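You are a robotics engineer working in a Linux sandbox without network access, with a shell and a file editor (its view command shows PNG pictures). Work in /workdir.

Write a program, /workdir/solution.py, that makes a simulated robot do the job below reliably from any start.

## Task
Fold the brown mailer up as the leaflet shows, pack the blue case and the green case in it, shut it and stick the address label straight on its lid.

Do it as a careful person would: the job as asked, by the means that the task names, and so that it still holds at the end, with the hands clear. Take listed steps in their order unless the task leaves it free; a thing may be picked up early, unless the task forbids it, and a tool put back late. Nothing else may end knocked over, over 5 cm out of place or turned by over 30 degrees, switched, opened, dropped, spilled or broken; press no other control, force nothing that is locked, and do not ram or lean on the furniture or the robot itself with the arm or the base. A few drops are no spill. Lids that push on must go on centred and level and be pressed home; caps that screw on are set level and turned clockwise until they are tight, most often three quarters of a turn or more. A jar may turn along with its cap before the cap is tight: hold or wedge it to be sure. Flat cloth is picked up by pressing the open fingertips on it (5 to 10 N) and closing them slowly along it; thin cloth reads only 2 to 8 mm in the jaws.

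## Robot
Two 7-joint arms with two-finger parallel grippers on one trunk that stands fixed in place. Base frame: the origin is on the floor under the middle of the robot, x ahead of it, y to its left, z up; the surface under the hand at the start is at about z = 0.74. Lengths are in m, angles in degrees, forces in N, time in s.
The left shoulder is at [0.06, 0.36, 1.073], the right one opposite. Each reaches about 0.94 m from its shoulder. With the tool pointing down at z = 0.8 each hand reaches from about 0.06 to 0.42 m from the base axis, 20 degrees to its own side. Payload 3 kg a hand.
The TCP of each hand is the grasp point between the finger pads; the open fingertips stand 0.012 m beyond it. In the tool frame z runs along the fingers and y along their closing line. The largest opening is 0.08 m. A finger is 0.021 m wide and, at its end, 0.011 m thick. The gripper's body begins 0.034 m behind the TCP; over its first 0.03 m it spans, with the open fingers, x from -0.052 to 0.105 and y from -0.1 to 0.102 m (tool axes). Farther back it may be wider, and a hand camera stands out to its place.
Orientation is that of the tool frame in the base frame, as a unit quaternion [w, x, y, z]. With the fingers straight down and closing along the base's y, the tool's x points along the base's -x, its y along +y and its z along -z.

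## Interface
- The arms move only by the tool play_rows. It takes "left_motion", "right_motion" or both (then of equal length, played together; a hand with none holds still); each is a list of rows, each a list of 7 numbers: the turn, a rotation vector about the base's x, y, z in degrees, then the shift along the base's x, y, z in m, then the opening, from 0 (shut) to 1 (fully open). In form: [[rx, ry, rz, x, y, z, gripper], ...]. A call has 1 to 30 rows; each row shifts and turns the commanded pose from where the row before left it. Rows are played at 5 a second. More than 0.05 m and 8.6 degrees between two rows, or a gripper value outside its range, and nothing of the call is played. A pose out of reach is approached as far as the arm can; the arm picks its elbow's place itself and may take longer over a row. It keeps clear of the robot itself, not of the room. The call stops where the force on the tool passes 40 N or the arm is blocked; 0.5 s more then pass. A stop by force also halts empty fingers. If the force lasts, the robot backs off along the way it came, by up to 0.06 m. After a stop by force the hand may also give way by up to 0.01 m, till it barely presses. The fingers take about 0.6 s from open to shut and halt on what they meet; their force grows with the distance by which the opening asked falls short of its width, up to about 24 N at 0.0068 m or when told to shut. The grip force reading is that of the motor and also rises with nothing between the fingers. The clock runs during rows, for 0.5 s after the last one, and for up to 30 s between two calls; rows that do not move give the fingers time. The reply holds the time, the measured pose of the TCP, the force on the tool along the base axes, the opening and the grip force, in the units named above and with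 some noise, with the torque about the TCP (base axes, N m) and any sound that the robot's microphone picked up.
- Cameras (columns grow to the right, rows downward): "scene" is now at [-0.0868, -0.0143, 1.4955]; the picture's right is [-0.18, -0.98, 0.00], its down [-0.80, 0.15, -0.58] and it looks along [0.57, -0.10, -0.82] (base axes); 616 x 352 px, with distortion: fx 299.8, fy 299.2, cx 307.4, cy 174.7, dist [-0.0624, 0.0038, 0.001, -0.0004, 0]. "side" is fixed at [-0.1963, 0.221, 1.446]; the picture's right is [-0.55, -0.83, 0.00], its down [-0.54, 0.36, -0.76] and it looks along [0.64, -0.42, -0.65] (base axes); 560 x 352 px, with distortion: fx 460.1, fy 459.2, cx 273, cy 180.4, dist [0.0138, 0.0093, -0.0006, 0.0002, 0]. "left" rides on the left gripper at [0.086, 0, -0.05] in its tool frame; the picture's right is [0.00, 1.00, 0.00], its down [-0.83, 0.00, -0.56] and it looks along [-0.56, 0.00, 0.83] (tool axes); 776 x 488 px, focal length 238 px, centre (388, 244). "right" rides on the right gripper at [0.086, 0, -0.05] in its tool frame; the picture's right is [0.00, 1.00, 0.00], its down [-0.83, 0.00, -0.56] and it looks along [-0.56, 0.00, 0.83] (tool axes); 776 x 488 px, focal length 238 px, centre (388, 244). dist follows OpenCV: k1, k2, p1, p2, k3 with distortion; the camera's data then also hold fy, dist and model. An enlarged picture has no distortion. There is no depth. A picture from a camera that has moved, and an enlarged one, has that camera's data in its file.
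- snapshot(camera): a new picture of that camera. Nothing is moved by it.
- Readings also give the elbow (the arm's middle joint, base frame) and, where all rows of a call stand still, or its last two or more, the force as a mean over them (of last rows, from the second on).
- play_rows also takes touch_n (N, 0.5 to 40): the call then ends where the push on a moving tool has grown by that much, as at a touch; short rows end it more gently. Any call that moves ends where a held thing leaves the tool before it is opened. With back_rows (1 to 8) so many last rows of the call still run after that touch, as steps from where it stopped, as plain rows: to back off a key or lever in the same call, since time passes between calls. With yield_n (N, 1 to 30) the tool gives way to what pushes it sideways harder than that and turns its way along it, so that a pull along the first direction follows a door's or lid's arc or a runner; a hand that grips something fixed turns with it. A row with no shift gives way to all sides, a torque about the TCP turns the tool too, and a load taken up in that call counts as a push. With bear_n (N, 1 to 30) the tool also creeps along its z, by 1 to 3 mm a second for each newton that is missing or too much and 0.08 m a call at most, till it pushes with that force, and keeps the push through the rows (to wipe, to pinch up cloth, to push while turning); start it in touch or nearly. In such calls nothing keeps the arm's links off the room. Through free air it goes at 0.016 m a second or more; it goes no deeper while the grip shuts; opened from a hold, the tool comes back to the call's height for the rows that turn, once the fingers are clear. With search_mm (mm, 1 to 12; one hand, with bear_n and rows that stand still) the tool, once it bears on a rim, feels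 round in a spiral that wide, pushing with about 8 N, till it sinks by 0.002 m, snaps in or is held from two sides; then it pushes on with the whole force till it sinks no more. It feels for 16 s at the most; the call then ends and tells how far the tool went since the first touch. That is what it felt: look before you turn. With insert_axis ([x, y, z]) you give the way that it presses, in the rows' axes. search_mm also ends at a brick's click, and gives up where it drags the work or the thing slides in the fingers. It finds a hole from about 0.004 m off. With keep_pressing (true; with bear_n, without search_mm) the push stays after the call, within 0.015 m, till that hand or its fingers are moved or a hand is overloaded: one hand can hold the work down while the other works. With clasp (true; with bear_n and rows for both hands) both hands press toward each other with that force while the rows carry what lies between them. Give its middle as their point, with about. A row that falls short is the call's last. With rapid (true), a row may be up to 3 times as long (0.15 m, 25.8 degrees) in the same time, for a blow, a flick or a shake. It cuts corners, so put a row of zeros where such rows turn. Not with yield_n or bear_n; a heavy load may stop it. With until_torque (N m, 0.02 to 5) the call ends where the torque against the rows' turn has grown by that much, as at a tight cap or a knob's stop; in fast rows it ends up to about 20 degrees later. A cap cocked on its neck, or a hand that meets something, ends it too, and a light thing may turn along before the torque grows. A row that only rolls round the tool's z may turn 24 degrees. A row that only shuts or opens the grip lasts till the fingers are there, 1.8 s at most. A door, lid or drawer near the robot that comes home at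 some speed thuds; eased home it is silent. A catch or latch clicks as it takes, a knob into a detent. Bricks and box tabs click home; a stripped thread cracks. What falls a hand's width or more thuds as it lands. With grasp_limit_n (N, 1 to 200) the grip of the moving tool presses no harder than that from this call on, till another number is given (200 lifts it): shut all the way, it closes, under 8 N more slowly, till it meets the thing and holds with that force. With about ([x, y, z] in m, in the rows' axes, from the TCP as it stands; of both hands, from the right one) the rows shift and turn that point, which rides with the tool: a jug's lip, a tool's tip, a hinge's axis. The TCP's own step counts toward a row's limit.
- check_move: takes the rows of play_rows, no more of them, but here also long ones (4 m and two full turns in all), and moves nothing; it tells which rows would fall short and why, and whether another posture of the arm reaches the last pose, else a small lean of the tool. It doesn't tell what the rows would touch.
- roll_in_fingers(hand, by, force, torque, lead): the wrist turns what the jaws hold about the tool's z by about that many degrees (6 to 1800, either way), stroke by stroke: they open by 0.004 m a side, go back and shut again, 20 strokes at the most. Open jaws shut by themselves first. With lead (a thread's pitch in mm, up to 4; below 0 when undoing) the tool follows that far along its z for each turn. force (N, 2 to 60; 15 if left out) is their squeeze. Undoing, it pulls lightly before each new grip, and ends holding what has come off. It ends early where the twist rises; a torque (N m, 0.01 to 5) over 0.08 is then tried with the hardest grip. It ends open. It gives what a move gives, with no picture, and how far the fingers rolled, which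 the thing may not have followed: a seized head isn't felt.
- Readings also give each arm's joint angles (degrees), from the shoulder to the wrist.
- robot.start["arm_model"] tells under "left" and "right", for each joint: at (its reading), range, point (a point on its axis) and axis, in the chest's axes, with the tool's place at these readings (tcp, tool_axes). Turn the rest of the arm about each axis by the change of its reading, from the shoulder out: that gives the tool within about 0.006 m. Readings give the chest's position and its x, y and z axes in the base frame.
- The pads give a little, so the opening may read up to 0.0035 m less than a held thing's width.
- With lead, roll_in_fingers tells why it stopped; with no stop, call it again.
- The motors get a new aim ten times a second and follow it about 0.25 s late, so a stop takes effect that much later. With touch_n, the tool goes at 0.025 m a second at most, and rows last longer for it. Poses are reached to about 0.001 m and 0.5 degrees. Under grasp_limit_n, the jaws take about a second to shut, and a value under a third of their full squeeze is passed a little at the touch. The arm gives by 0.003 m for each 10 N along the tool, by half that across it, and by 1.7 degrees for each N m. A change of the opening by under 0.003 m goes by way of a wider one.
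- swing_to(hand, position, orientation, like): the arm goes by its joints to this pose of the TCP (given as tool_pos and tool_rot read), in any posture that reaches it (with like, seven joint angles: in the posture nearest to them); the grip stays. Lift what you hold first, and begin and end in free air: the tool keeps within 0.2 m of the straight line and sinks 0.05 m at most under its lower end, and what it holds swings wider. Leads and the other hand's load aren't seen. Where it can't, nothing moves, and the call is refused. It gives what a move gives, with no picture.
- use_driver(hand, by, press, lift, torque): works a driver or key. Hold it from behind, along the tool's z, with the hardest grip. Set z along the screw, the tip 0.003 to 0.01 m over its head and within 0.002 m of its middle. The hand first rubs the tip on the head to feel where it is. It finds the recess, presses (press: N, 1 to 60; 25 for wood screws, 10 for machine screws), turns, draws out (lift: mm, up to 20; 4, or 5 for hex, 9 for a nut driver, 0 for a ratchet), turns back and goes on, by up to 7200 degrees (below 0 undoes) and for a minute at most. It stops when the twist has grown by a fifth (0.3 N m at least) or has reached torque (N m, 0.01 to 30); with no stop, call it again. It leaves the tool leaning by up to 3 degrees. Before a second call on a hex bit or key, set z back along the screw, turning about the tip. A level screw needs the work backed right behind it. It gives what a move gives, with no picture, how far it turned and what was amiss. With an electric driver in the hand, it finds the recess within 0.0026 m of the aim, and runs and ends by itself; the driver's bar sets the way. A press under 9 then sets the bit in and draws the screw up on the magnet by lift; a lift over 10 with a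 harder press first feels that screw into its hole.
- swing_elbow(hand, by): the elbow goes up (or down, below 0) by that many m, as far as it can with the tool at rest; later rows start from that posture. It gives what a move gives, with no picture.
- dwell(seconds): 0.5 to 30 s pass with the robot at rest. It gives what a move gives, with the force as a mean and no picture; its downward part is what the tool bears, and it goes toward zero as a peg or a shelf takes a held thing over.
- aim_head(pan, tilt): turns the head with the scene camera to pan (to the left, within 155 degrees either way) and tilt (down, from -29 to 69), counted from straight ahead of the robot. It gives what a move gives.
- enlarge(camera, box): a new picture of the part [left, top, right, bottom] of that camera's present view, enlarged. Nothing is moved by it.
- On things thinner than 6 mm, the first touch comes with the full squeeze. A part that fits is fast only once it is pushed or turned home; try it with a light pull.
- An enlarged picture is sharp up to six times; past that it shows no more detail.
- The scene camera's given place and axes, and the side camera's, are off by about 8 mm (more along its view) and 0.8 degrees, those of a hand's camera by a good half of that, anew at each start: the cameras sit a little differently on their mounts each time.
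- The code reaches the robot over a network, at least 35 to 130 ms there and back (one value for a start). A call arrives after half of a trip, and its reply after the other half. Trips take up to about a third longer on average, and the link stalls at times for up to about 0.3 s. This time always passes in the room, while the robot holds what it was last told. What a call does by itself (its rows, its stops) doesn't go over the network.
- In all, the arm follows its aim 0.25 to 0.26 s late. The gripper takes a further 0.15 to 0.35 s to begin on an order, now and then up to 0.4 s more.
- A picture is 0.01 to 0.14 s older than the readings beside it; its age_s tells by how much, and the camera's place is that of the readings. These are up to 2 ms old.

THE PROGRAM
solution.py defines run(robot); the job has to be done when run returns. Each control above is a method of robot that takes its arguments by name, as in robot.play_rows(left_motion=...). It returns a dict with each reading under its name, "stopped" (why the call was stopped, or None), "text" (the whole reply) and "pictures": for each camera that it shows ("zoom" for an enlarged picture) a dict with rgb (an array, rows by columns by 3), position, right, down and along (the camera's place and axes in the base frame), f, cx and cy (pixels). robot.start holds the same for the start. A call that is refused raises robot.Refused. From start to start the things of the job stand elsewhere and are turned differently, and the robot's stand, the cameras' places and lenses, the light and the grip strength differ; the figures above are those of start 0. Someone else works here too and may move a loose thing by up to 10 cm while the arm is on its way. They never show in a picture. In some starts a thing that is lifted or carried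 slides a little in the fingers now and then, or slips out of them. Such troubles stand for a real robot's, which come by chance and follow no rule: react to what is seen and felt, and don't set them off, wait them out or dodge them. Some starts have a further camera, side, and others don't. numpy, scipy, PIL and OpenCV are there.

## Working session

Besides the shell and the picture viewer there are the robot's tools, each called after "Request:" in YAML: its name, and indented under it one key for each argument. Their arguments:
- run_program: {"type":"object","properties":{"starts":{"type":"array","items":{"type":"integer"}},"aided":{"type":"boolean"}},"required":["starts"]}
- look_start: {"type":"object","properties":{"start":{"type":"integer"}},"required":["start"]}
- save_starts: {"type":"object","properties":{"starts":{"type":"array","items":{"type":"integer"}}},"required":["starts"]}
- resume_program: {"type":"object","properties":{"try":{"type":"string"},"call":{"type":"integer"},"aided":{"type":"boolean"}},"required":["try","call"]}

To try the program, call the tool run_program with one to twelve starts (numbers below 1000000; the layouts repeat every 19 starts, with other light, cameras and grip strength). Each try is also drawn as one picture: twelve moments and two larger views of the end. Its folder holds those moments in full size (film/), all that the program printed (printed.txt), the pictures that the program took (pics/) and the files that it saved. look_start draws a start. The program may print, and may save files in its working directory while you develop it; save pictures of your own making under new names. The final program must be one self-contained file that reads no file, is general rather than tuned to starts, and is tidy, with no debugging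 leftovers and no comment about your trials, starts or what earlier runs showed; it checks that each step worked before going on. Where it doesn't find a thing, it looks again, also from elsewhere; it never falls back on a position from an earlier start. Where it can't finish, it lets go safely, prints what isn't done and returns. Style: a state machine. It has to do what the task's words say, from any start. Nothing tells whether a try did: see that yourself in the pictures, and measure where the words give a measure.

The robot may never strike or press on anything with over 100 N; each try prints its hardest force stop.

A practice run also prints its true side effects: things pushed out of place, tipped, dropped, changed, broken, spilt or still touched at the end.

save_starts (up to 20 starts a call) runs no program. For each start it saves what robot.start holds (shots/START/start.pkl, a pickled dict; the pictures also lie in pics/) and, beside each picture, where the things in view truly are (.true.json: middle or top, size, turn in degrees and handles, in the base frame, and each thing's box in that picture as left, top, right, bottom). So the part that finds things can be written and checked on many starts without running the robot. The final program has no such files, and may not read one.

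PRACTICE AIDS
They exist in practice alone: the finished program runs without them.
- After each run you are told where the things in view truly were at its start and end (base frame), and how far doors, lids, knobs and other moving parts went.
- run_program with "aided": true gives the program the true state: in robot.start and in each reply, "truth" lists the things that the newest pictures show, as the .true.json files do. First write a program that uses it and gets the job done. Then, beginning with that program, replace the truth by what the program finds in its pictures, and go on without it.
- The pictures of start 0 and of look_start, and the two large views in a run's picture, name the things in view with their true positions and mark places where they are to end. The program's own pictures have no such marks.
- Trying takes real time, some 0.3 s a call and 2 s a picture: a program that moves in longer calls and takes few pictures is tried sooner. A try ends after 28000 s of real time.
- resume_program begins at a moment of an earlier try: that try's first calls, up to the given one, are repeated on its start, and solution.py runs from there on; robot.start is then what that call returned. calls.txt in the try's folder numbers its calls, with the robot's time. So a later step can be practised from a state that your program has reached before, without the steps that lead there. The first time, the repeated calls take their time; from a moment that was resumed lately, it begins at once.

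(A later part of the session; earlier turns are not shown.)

```bash
cd /workdir; ls; ls dev; wc -l dev/*.py
```

```text
dev
pics
runs
shots
solution.py
start0
c1.py
clear.py
core.py
dbg.py
e1.py
e10.py
e11.py
e12.py
e13.py
e14.py
e15.py
e16.py
e17.py
e18.py
e19.py
e2.py
e20.py
e21.py
e22.py
e23.py
e24.py
e25.py
e26.py
e27.py
e28.py
e29.py
e3.py
e30.py
e31.py
e4.py
e5.py
e6.py
e7.py
e8.py
e9.py
fold.py
fold_old.py
fold_v2.py
fold_v3.py
g.py
kin.py
kin_v1.py
lay.py
lib.py
m.py
mk.sh
mock.py
mont.py
ortho.py
p
pipe.py
pr.sh
stub.py
t.py
t1.py
t10.py
t11.py
t12.py
t13.py
t14.py
t2.py
t3.py
t4.py
t5.py
t6.py
t7.py
t8.py
t9.py
    12 dev/c1.py
    29 dev/clear.py
   239 dev/core.py
    72 dev/dbg.py
    15 dev/e1.py
    56 dev/e10.py
    21 dev/e11.py
    23 dev/e12.py
    13 dev/e13.py
    27 dev/e14.py
    18 dev/e15.py
    10 dev/e16.py
     7 dev/e17.py
    18 dev/e18.py
    19 dev/e19.py
    11 dev/e2.py
    24 dev/e20.py
    16 dev/e21.py
    13 dev/e22.py
    33 dev/e23.py
    25 dev/e24.py
    44 dev/e25.py
     5 dev/e26.py
     4 dev/e27.py
     6 dev/e28.py
    10 dev/e29.py
    22 dev/e3.py
    12 dev/e30.py
    26 dev/e31.py
    21 dev/e4.py
    23 dev/e5.py
    21 dev/e6.py
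    48 dev/e7.py
    34 dev/e8.py
    40 dev/e9.py
   356 dev/fold.py
   206 dev/fold_old.py
   210 dev/fold_v2.py
   290 dev/fold_v3.py
     8 dev/g.py
    69 dev/kin.py
    66 dev/kin_v1.py
    15 dev/lay.py
    90 dev/lib.py
     7 dev/m.py
   179 dev/mock.py
    16 dev/mont.py
    20 dev/ortho.py
    72 dev/pipe.py
    23 dev/stub.py
    34 dev/t.py
    11 dev/t1.py
     6 dev/t10.py
     6 dev/t11.py
    11 dev/t12.py
    13 dev/t13.py
    12 dev/t14.py
    18 dev/t2.py
    17 dev/t3.py
    22 dev/t4.py
    11 dev/t5.py
     5 dev/t6.py
    16 dev/t7.py
     6 dev/t8.py
    12 dev/t9.py
  2844 total
```

```bash
cd /workdir/dev; cat core.py kin.py
```

```text
import re
from dataclasses import dataclass

import cv2
import numpy as np
from scipy.optimize import least_squares
from scipy.spatial.transform import Rotation

MM = 1e-3
UP = np.array([0.0, 0.0, 1.0])
HANDS = ("left", "right")
FULL_OPENING = 80.0
TIP = 12.0      # mm from the TCP to the fingertips
GIVE = 0.3      # mm by which the arm gives for each newton along the tool
FINGER = 11.0   # mm, thickness of a fingertip


class Trouble(Exception):
    """A step did not go as it should."""


# ---------------------------------------------------------------- geometry

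def vec(*values):
    return np.array(values, float)


def unit(v):
    return np.asarray(v, float) / np.linalg.norm(v)


def cos(degrees):
    return np.cos(np.radians(degrees))


def sin(degrees):
    return np.sin(np.radians(degrees))


def wrap(degrees, period=360):
    return (degrees + period / 2) % period - period / 2


def turn(axis, degrees):
    return Rotation.from_rotvec(unit(axis) * degrees, degrees=True).as_matrix()


def turn_between(start, end):
    return Rotation.from_matrix(end @ start.T).as_rotvec(degrees=True)


@dataclass
class Pose:
    """A hand: its TCP (m), its axes and its opening (mm)."""
    p: np.ndarray
    R: np.ndarray
    width: float

    def shifted(self, by):
        return Pose(self.p + by, self.R, self.width)

    def raised(self, mm):
        return self.shifted(UP * mm * MM)

    def backed(self, mm):
        return self.shifted(-self.R[:, 2] * mm * MM)

    def opened(self, width):
        return Pose(self.p, self.R, width)

    def turned(self, axis, degrees, about):
        R = turn(axis, degrees)
        return Pose(about + R @ (self.p - about), R @ self.R, self.width)


@dataclass
class Site:
    """Axes on the table, in mm. With side = -1, x is mirrored, so one path serves both ends of the mailer."""
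    origin: np.ndarray
    yaw: float
    side: int = 1

    def facing(self, side):
        return Site(self.origin, self.yaw, side)

    def vector(self, v):
        return turn(UP, self.yaw) @ (np.asarray(v, float) * [self.side, 1, 1])

    def point(self, at):
        return self.origin + self.vector(at) * MM

    def components(self, v):
        return (turn(UP, self.yaw).T @ v) * [self.side, 1, 1]

    def local(self, p):
        return self.components(p - self.origin) / MM

    def grip(self, at, along, camera, width, toward=None, by=0.0):
        """The pose with the fingers along `along` and the fingertips' middle at `at`.

        With `toward`, it is the point `by` mm to that side on the closing line that lies at `at`.
        """
        z = unit(self.vector(along))
        y = unit(np.cross(z, self.vector(camera)))
        p = self.point(at) - z * TIP * MM
        if toward is not None:
            p = p - y * np.sign(y @ self.vector(toward)) * by * MM
        return Pose(p, np.column_stack([np.cross(y, z), y, z]), width)


DOWN, FRONT, BACK, INWARD, OUTWARD = vec(0, 0, -1), vec(0, -1, 0), vec(0, 1, 0), vec(-1, 0, 0), vec(1, 0, 0)


def leaning(toward, degrees):
    """The fingers' direction for a hand that leans over to that side."""
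    return DOWN * cos(degrees) - unit(toward) * sin(degrees)


def hand_at(side):
    return "right" if side > 0 else "left"


# ---------------------------------------------------------------- motion

class Hands:
    """Plays paths of poses and keeps track of what each hand was last told."""

    def __init__(self, robot):
        self.robot = robot
        self.reply = robot.start if "left_tool_pos" in robot.start else robot.dwell(seconds=0.5)
        self.aim = {hand: self.measured(hand) for hand in HANDS}
        self.arms = {hand: Arm(hand, robot.start["arm_model"][hand], self.reply) for hand in HANDS}
        self.heard = ""

    def measured(self, hand):
        w, x, y, z = self.reply[hand + "_tool_rot"]
        return Pose(np.array(self.reply[hand + "_tool_pos"]), Rotation.from_quat([x, y, z, w]).as_matrix(),
                    self.width(hand))

    def width(self, hand):
        return float(np.clip(self.reply[hand + "_gripper_width"] / MM, 0, FULL_OPENING))

    def force(self, hand):
        return np.array(self.reply[hand + "_force"])

    def torque(self, hand):
        return np.array(self.reply[hand + "_ft_torque"])

    def joints(self, hand):
        return np.radians(self.reply[hand + "_joint angles"])

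    def take_over(self, hand):
        self.aim[hand] = self.measured(hand).opened(self.aim[hand].width)

    def steps(self, paths, step, swing):
        """Cuts the hands' paths into equally many steps of at most `step` mm and `swing` degrees."""
        poses = {hand: [self.aim[hand]] for hand in paths}
        for goals in zip(*paths.values()):
            legs = [(done, done[-1], goal, turn_between(done[-1].R, goal.R)) for done, goal in zip(poses.values(), goals)]
            size = max(max(np.linalg.norm(goal.p - last.p) / MM / step, np.linalg.norm(spin) / swing) for _, last, goal, spin in legs)
            count = max(1, int(np.ceil(size - 1e-6)))
            for done, last, goal, spin in legs:
                done += [Pose(last.p + (goal.p - last.p) * part, Rotation.from_rotvec(spin * part, degrees=True).as_matrix() @ last.R, goal.width)
                         for part in np.arange(1, count + 1) / count]
        return poses

    def play(self, paths, step=45, swing=8, rest=0, patience=4, **options):
        """Plays the hands' paths together. Returns why they were stopped, or None.

        Card that shifts in the fingers stops a call as if it had been dropped; `patience` is how often to go on then.
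        """
        poses = {hand: path + path[-1:] * rest for hand, path in self.steps(paths, step, swing).items()}
        for first in range(0, len(next(iter(poses.values()))) - 1, 30):
            parts = {hand: path[first:first + 31] for hand, path in poses.items()}
            rows = {hand + "_motion": [np.r_[turn_between(a.R, b.R), b.p - a.p, np.clip(b.width / FULL_OPENING, 0, 1)].tolist()
                                       for a, b in zip(part, part[1:])] for hand, part in parts.items()}
            self.reply = self.robot.play_rows(**rows, **options)
            self.heard += self.reply["text"]
            for hand, part in parts.items():
                self.aim[hand] = part[-1].shifted(self.aim[hand].p - part[0].p)
            stopped = self.reply["stopped"]
            if stopped or "out of reach" in self.reply["text"]:
                for hand in HANDS:
                    self.take_over(hand)
                row = re.search(r"in row (\d+)", stopped or "")
                if row and "left the tool" in stopped and patience:
                    print('LEFT TOOL row',first+int(row[1]))
                    return self.play({hand: path[first + int(row[1]):] for hand, path in poses.items()}, patience=patience - 1, **options)
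                return stopped or "out of reach"
            for hand in paths if "bear_n" in options else ():
                aim = self.aim[hand]
                axis = vec(*options.get("insert_axis", aim.R[:, 2]))
                crept = (self.measured(hand).p - aim.p - GIVE * MM * self.force(hand)) @ axis
                self.aim[hand] = aim.shifted(axis * crept)
        return None

    def move_both(self, paths, **options):
        """Plays paths that have to run to their end."""
        stopped = self.play(paths, **options)
        if stopped:
            raise Trouble(f"the {' and '.join(paths)} hand was stopped: {stopped}")

    def move(self, hand, *path, **options):
        self.move_both({hand: path}, **options)

    def bear(self, hand, newtons, rest=3, **options):
        self.move(hand, self.aim[hand], rest=rest, bear_n=newtons, **options)

    def swing(self, hand, pose):
        """Goes to a pose by the joints, into a posture with the elbow up."""
        arm, other = self.arms[hand], HANDS[hand == "left"]
        aside = vec(0, 0.07 if hand == "left" else -0.07, 0)
        for steps in range(4):
            goal = pose.shifted(aside * steps)
            cost, angles = arm.posture(goal)
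            if np.isinf(cost):
                raise Trouble(f"the {hand} hand cannot reach its place")

            def clear(start):
                return min(arm.gap(q, self.arms[other], self.joints(other)) for q in np.linspace(start, angles, 12)) > 50 - 8 * steps

            if not clear(angles):
                continue
            if not clear(self.joints(hand)):
                print('STRAIGHT',hand,steps); self.move(hand, Pose(goal.p, self.aim[hand].R, self.aim[hand].width))
            if clear(self.joints(hand)):
                break
        else:
            raise Trouble(f"the {other} arm is in the way")
        steps and print('ASIDE',hand,steps)
        x, y, z, w = Rotation.from_matrix(goal.R).as_quat()
        self.reply = self.robot.swing_to(hand=hand, position=goal.p.tolist(), orientation=[w, x, y, z],
                                         like=np.degrees(angles).tolist())
        self.aim[hand] = goal.opened(self.aim[hand].width)
        if self.reply["stopped"]:
            self.take_over(hand)
            raise Trouble(f"the {hand} hand was stopped: {self.reply['stopped']}")
        if steps:
            self.move(hand, pose)


class Arm:
    """Kinematics of one arm, used to choose postures with the elbow up and the joints off their limits."""

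    EASY = np.radians([0, 0, 25, 110, 0, 70, -45])

    def __init__(self, hand, model, reply):
        self.bulge = 1 if hand == "right" else -1
        self.wall = -np.inf
        chest, axes = np.array(reply["chest position"]), np.array(reply["chest axes"]).T
        self.at = np.radians(model["at"])
        self.low, self.high = np.radians(model["range"]).T
        self.points = chest + np.array(model["point"]) @ axes.T
        self.axes = np.array([unit(axes @ axis) for axis in model["axis"]])
        self.tcp = chest + axes @ model["tcp"]
        self.tool = Rotation.from_matrix(axes @ np.array(model["tool_axes"]).T).as_matrix()

    def chain(self, q):
        """The joints' points and axes, the TCP and the tool's axes at these angles."""
        R, shift, points, axes = np.eye(3), np.zeros(3), [], []
        for point, axis, step in zip(self.points, self.axes, Rotation.from_rotvec(self.axes * (q - self.at)[:, None]).as_matrix()):
            points.append(R @ point + shift)
            axes.append(R @ axis)
            shift = shift + R @ (point - step @ point)
            R = R @ step
        return np.array(points), np.array(axes), R @ self.tcp + shift, R @ self.tool

    def solve(self, pose, seed):
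        """Returns (cost, joint angles) of a comfortable posture near `seed`; the cost is infinite out of reach."""
        weights = np.diag([0.15, 0.1, 0.6, 0, 0.25, 0.1, 0.15])
        margin = np.radians(25)

        def residuals(q):
            points, _, tcp, R = self.chain(q)
            crowded = np.maximum(0, margin - np.minimum(q - self.low, self.high - q))
            walled = np.maximum(0, self.wall + 0.13 - points[[3, 5], 1])
            return np.r_[(tcp - pose.p) * 300, np.radians(turn_between(pose.R, R)) * 60, weights @ (q - self.EASY), 3 * crowded, 25 * walled]

        def slopes(q):
            points, axes, tcp, _ = self.chain(q)
            crowded = 1.0 * (self.high - q < margin) - 1.0 * (q - self.low < margin)
            walled = [-np.cross(axes, points[k] - points)[:, 1] * (np.arange(7) < k) * (points[k, 1] < self.wall + 0.13) for k in (3, 5)]
            return np.vstack([np.cross(axes, tcp - points).T * 300, axes.T * 60, weights, 3 * np.diag(crowded), 25 * np.array(walled)])

        fit = least_squares(residuals, np.clip(seed, self.low + 0.02, self.high - 0.02), slopes,
                            bounds=(self.low + 0.01, self.high - 0.01), max_nfev=60, ftol=1e-4)
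        return (fit.cost if np.linalg.norm(fit.fun[:6]) < 0.5 else np.inf), fit.x

    def balls(self, q):
        """Spheres (centres, radii) that cover the arm from its elbow to its hand."""
        points, axes, tcp, R = self.chain(q)
        wrist = points[5] - axes[5] * ((points[5] - points[4]) @ axes[5])
        forearm = axes[4] * np.sign(axes[4] @ (wrist - points[3]))
        bulge = axes[5] * self.bulge
        links = [(points[3] - 0.06 * axes[3], points[3] + 0.06 * axes[3], 0.06), (wrist - 0.33 * forearm, wrist - 0.2 * forearm, 0.06),
                 (wrist - 0.2 * forearm + 0.07 * bulge, wrist + 0.085 * bulge, 0.045), (wrist + 0.06 * bulge, wrist, 0.052),
                 (wrist, tcp + R @ (0, 0, -0.21), 0.052), (tcp + R @ (0, 0, -0.25), tcp + R @ (0, 0, -0.13), 0.045),
                 (tcp + R @ (0, -0.078, -0.07), tcp + R @ (0, 0.078, -0.07), 0.035), (tcp + R @ (-0.038, 0, -0.065), tcp + R @ (0.095, 0, -0.067), 0.02)]
        return np.vstack([np.linspace(a, b, 7) for a, b, _ in links]), np.repeat([radius for _, _, radius in links], 7)

    def gap(self, q, other, other_q):
        """The least distance to the other arm, in mm."""
        (centres, radii), (others, other_radii) = self.balls(q), other.balls(other_q)
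        return (np.linalg.norm(centres[:, None] - others, axis=2) - radii[:, None] - other_radii).min() / MM

    def posture(self, pose):
        seeds = (np.radians([20, 20, 0, 110, 0, 55, roll]) for roll in (-140, -45, 60))
        return min((self.solve(pose, seed) for seed in seeds), key=lambda found: found[0])
```

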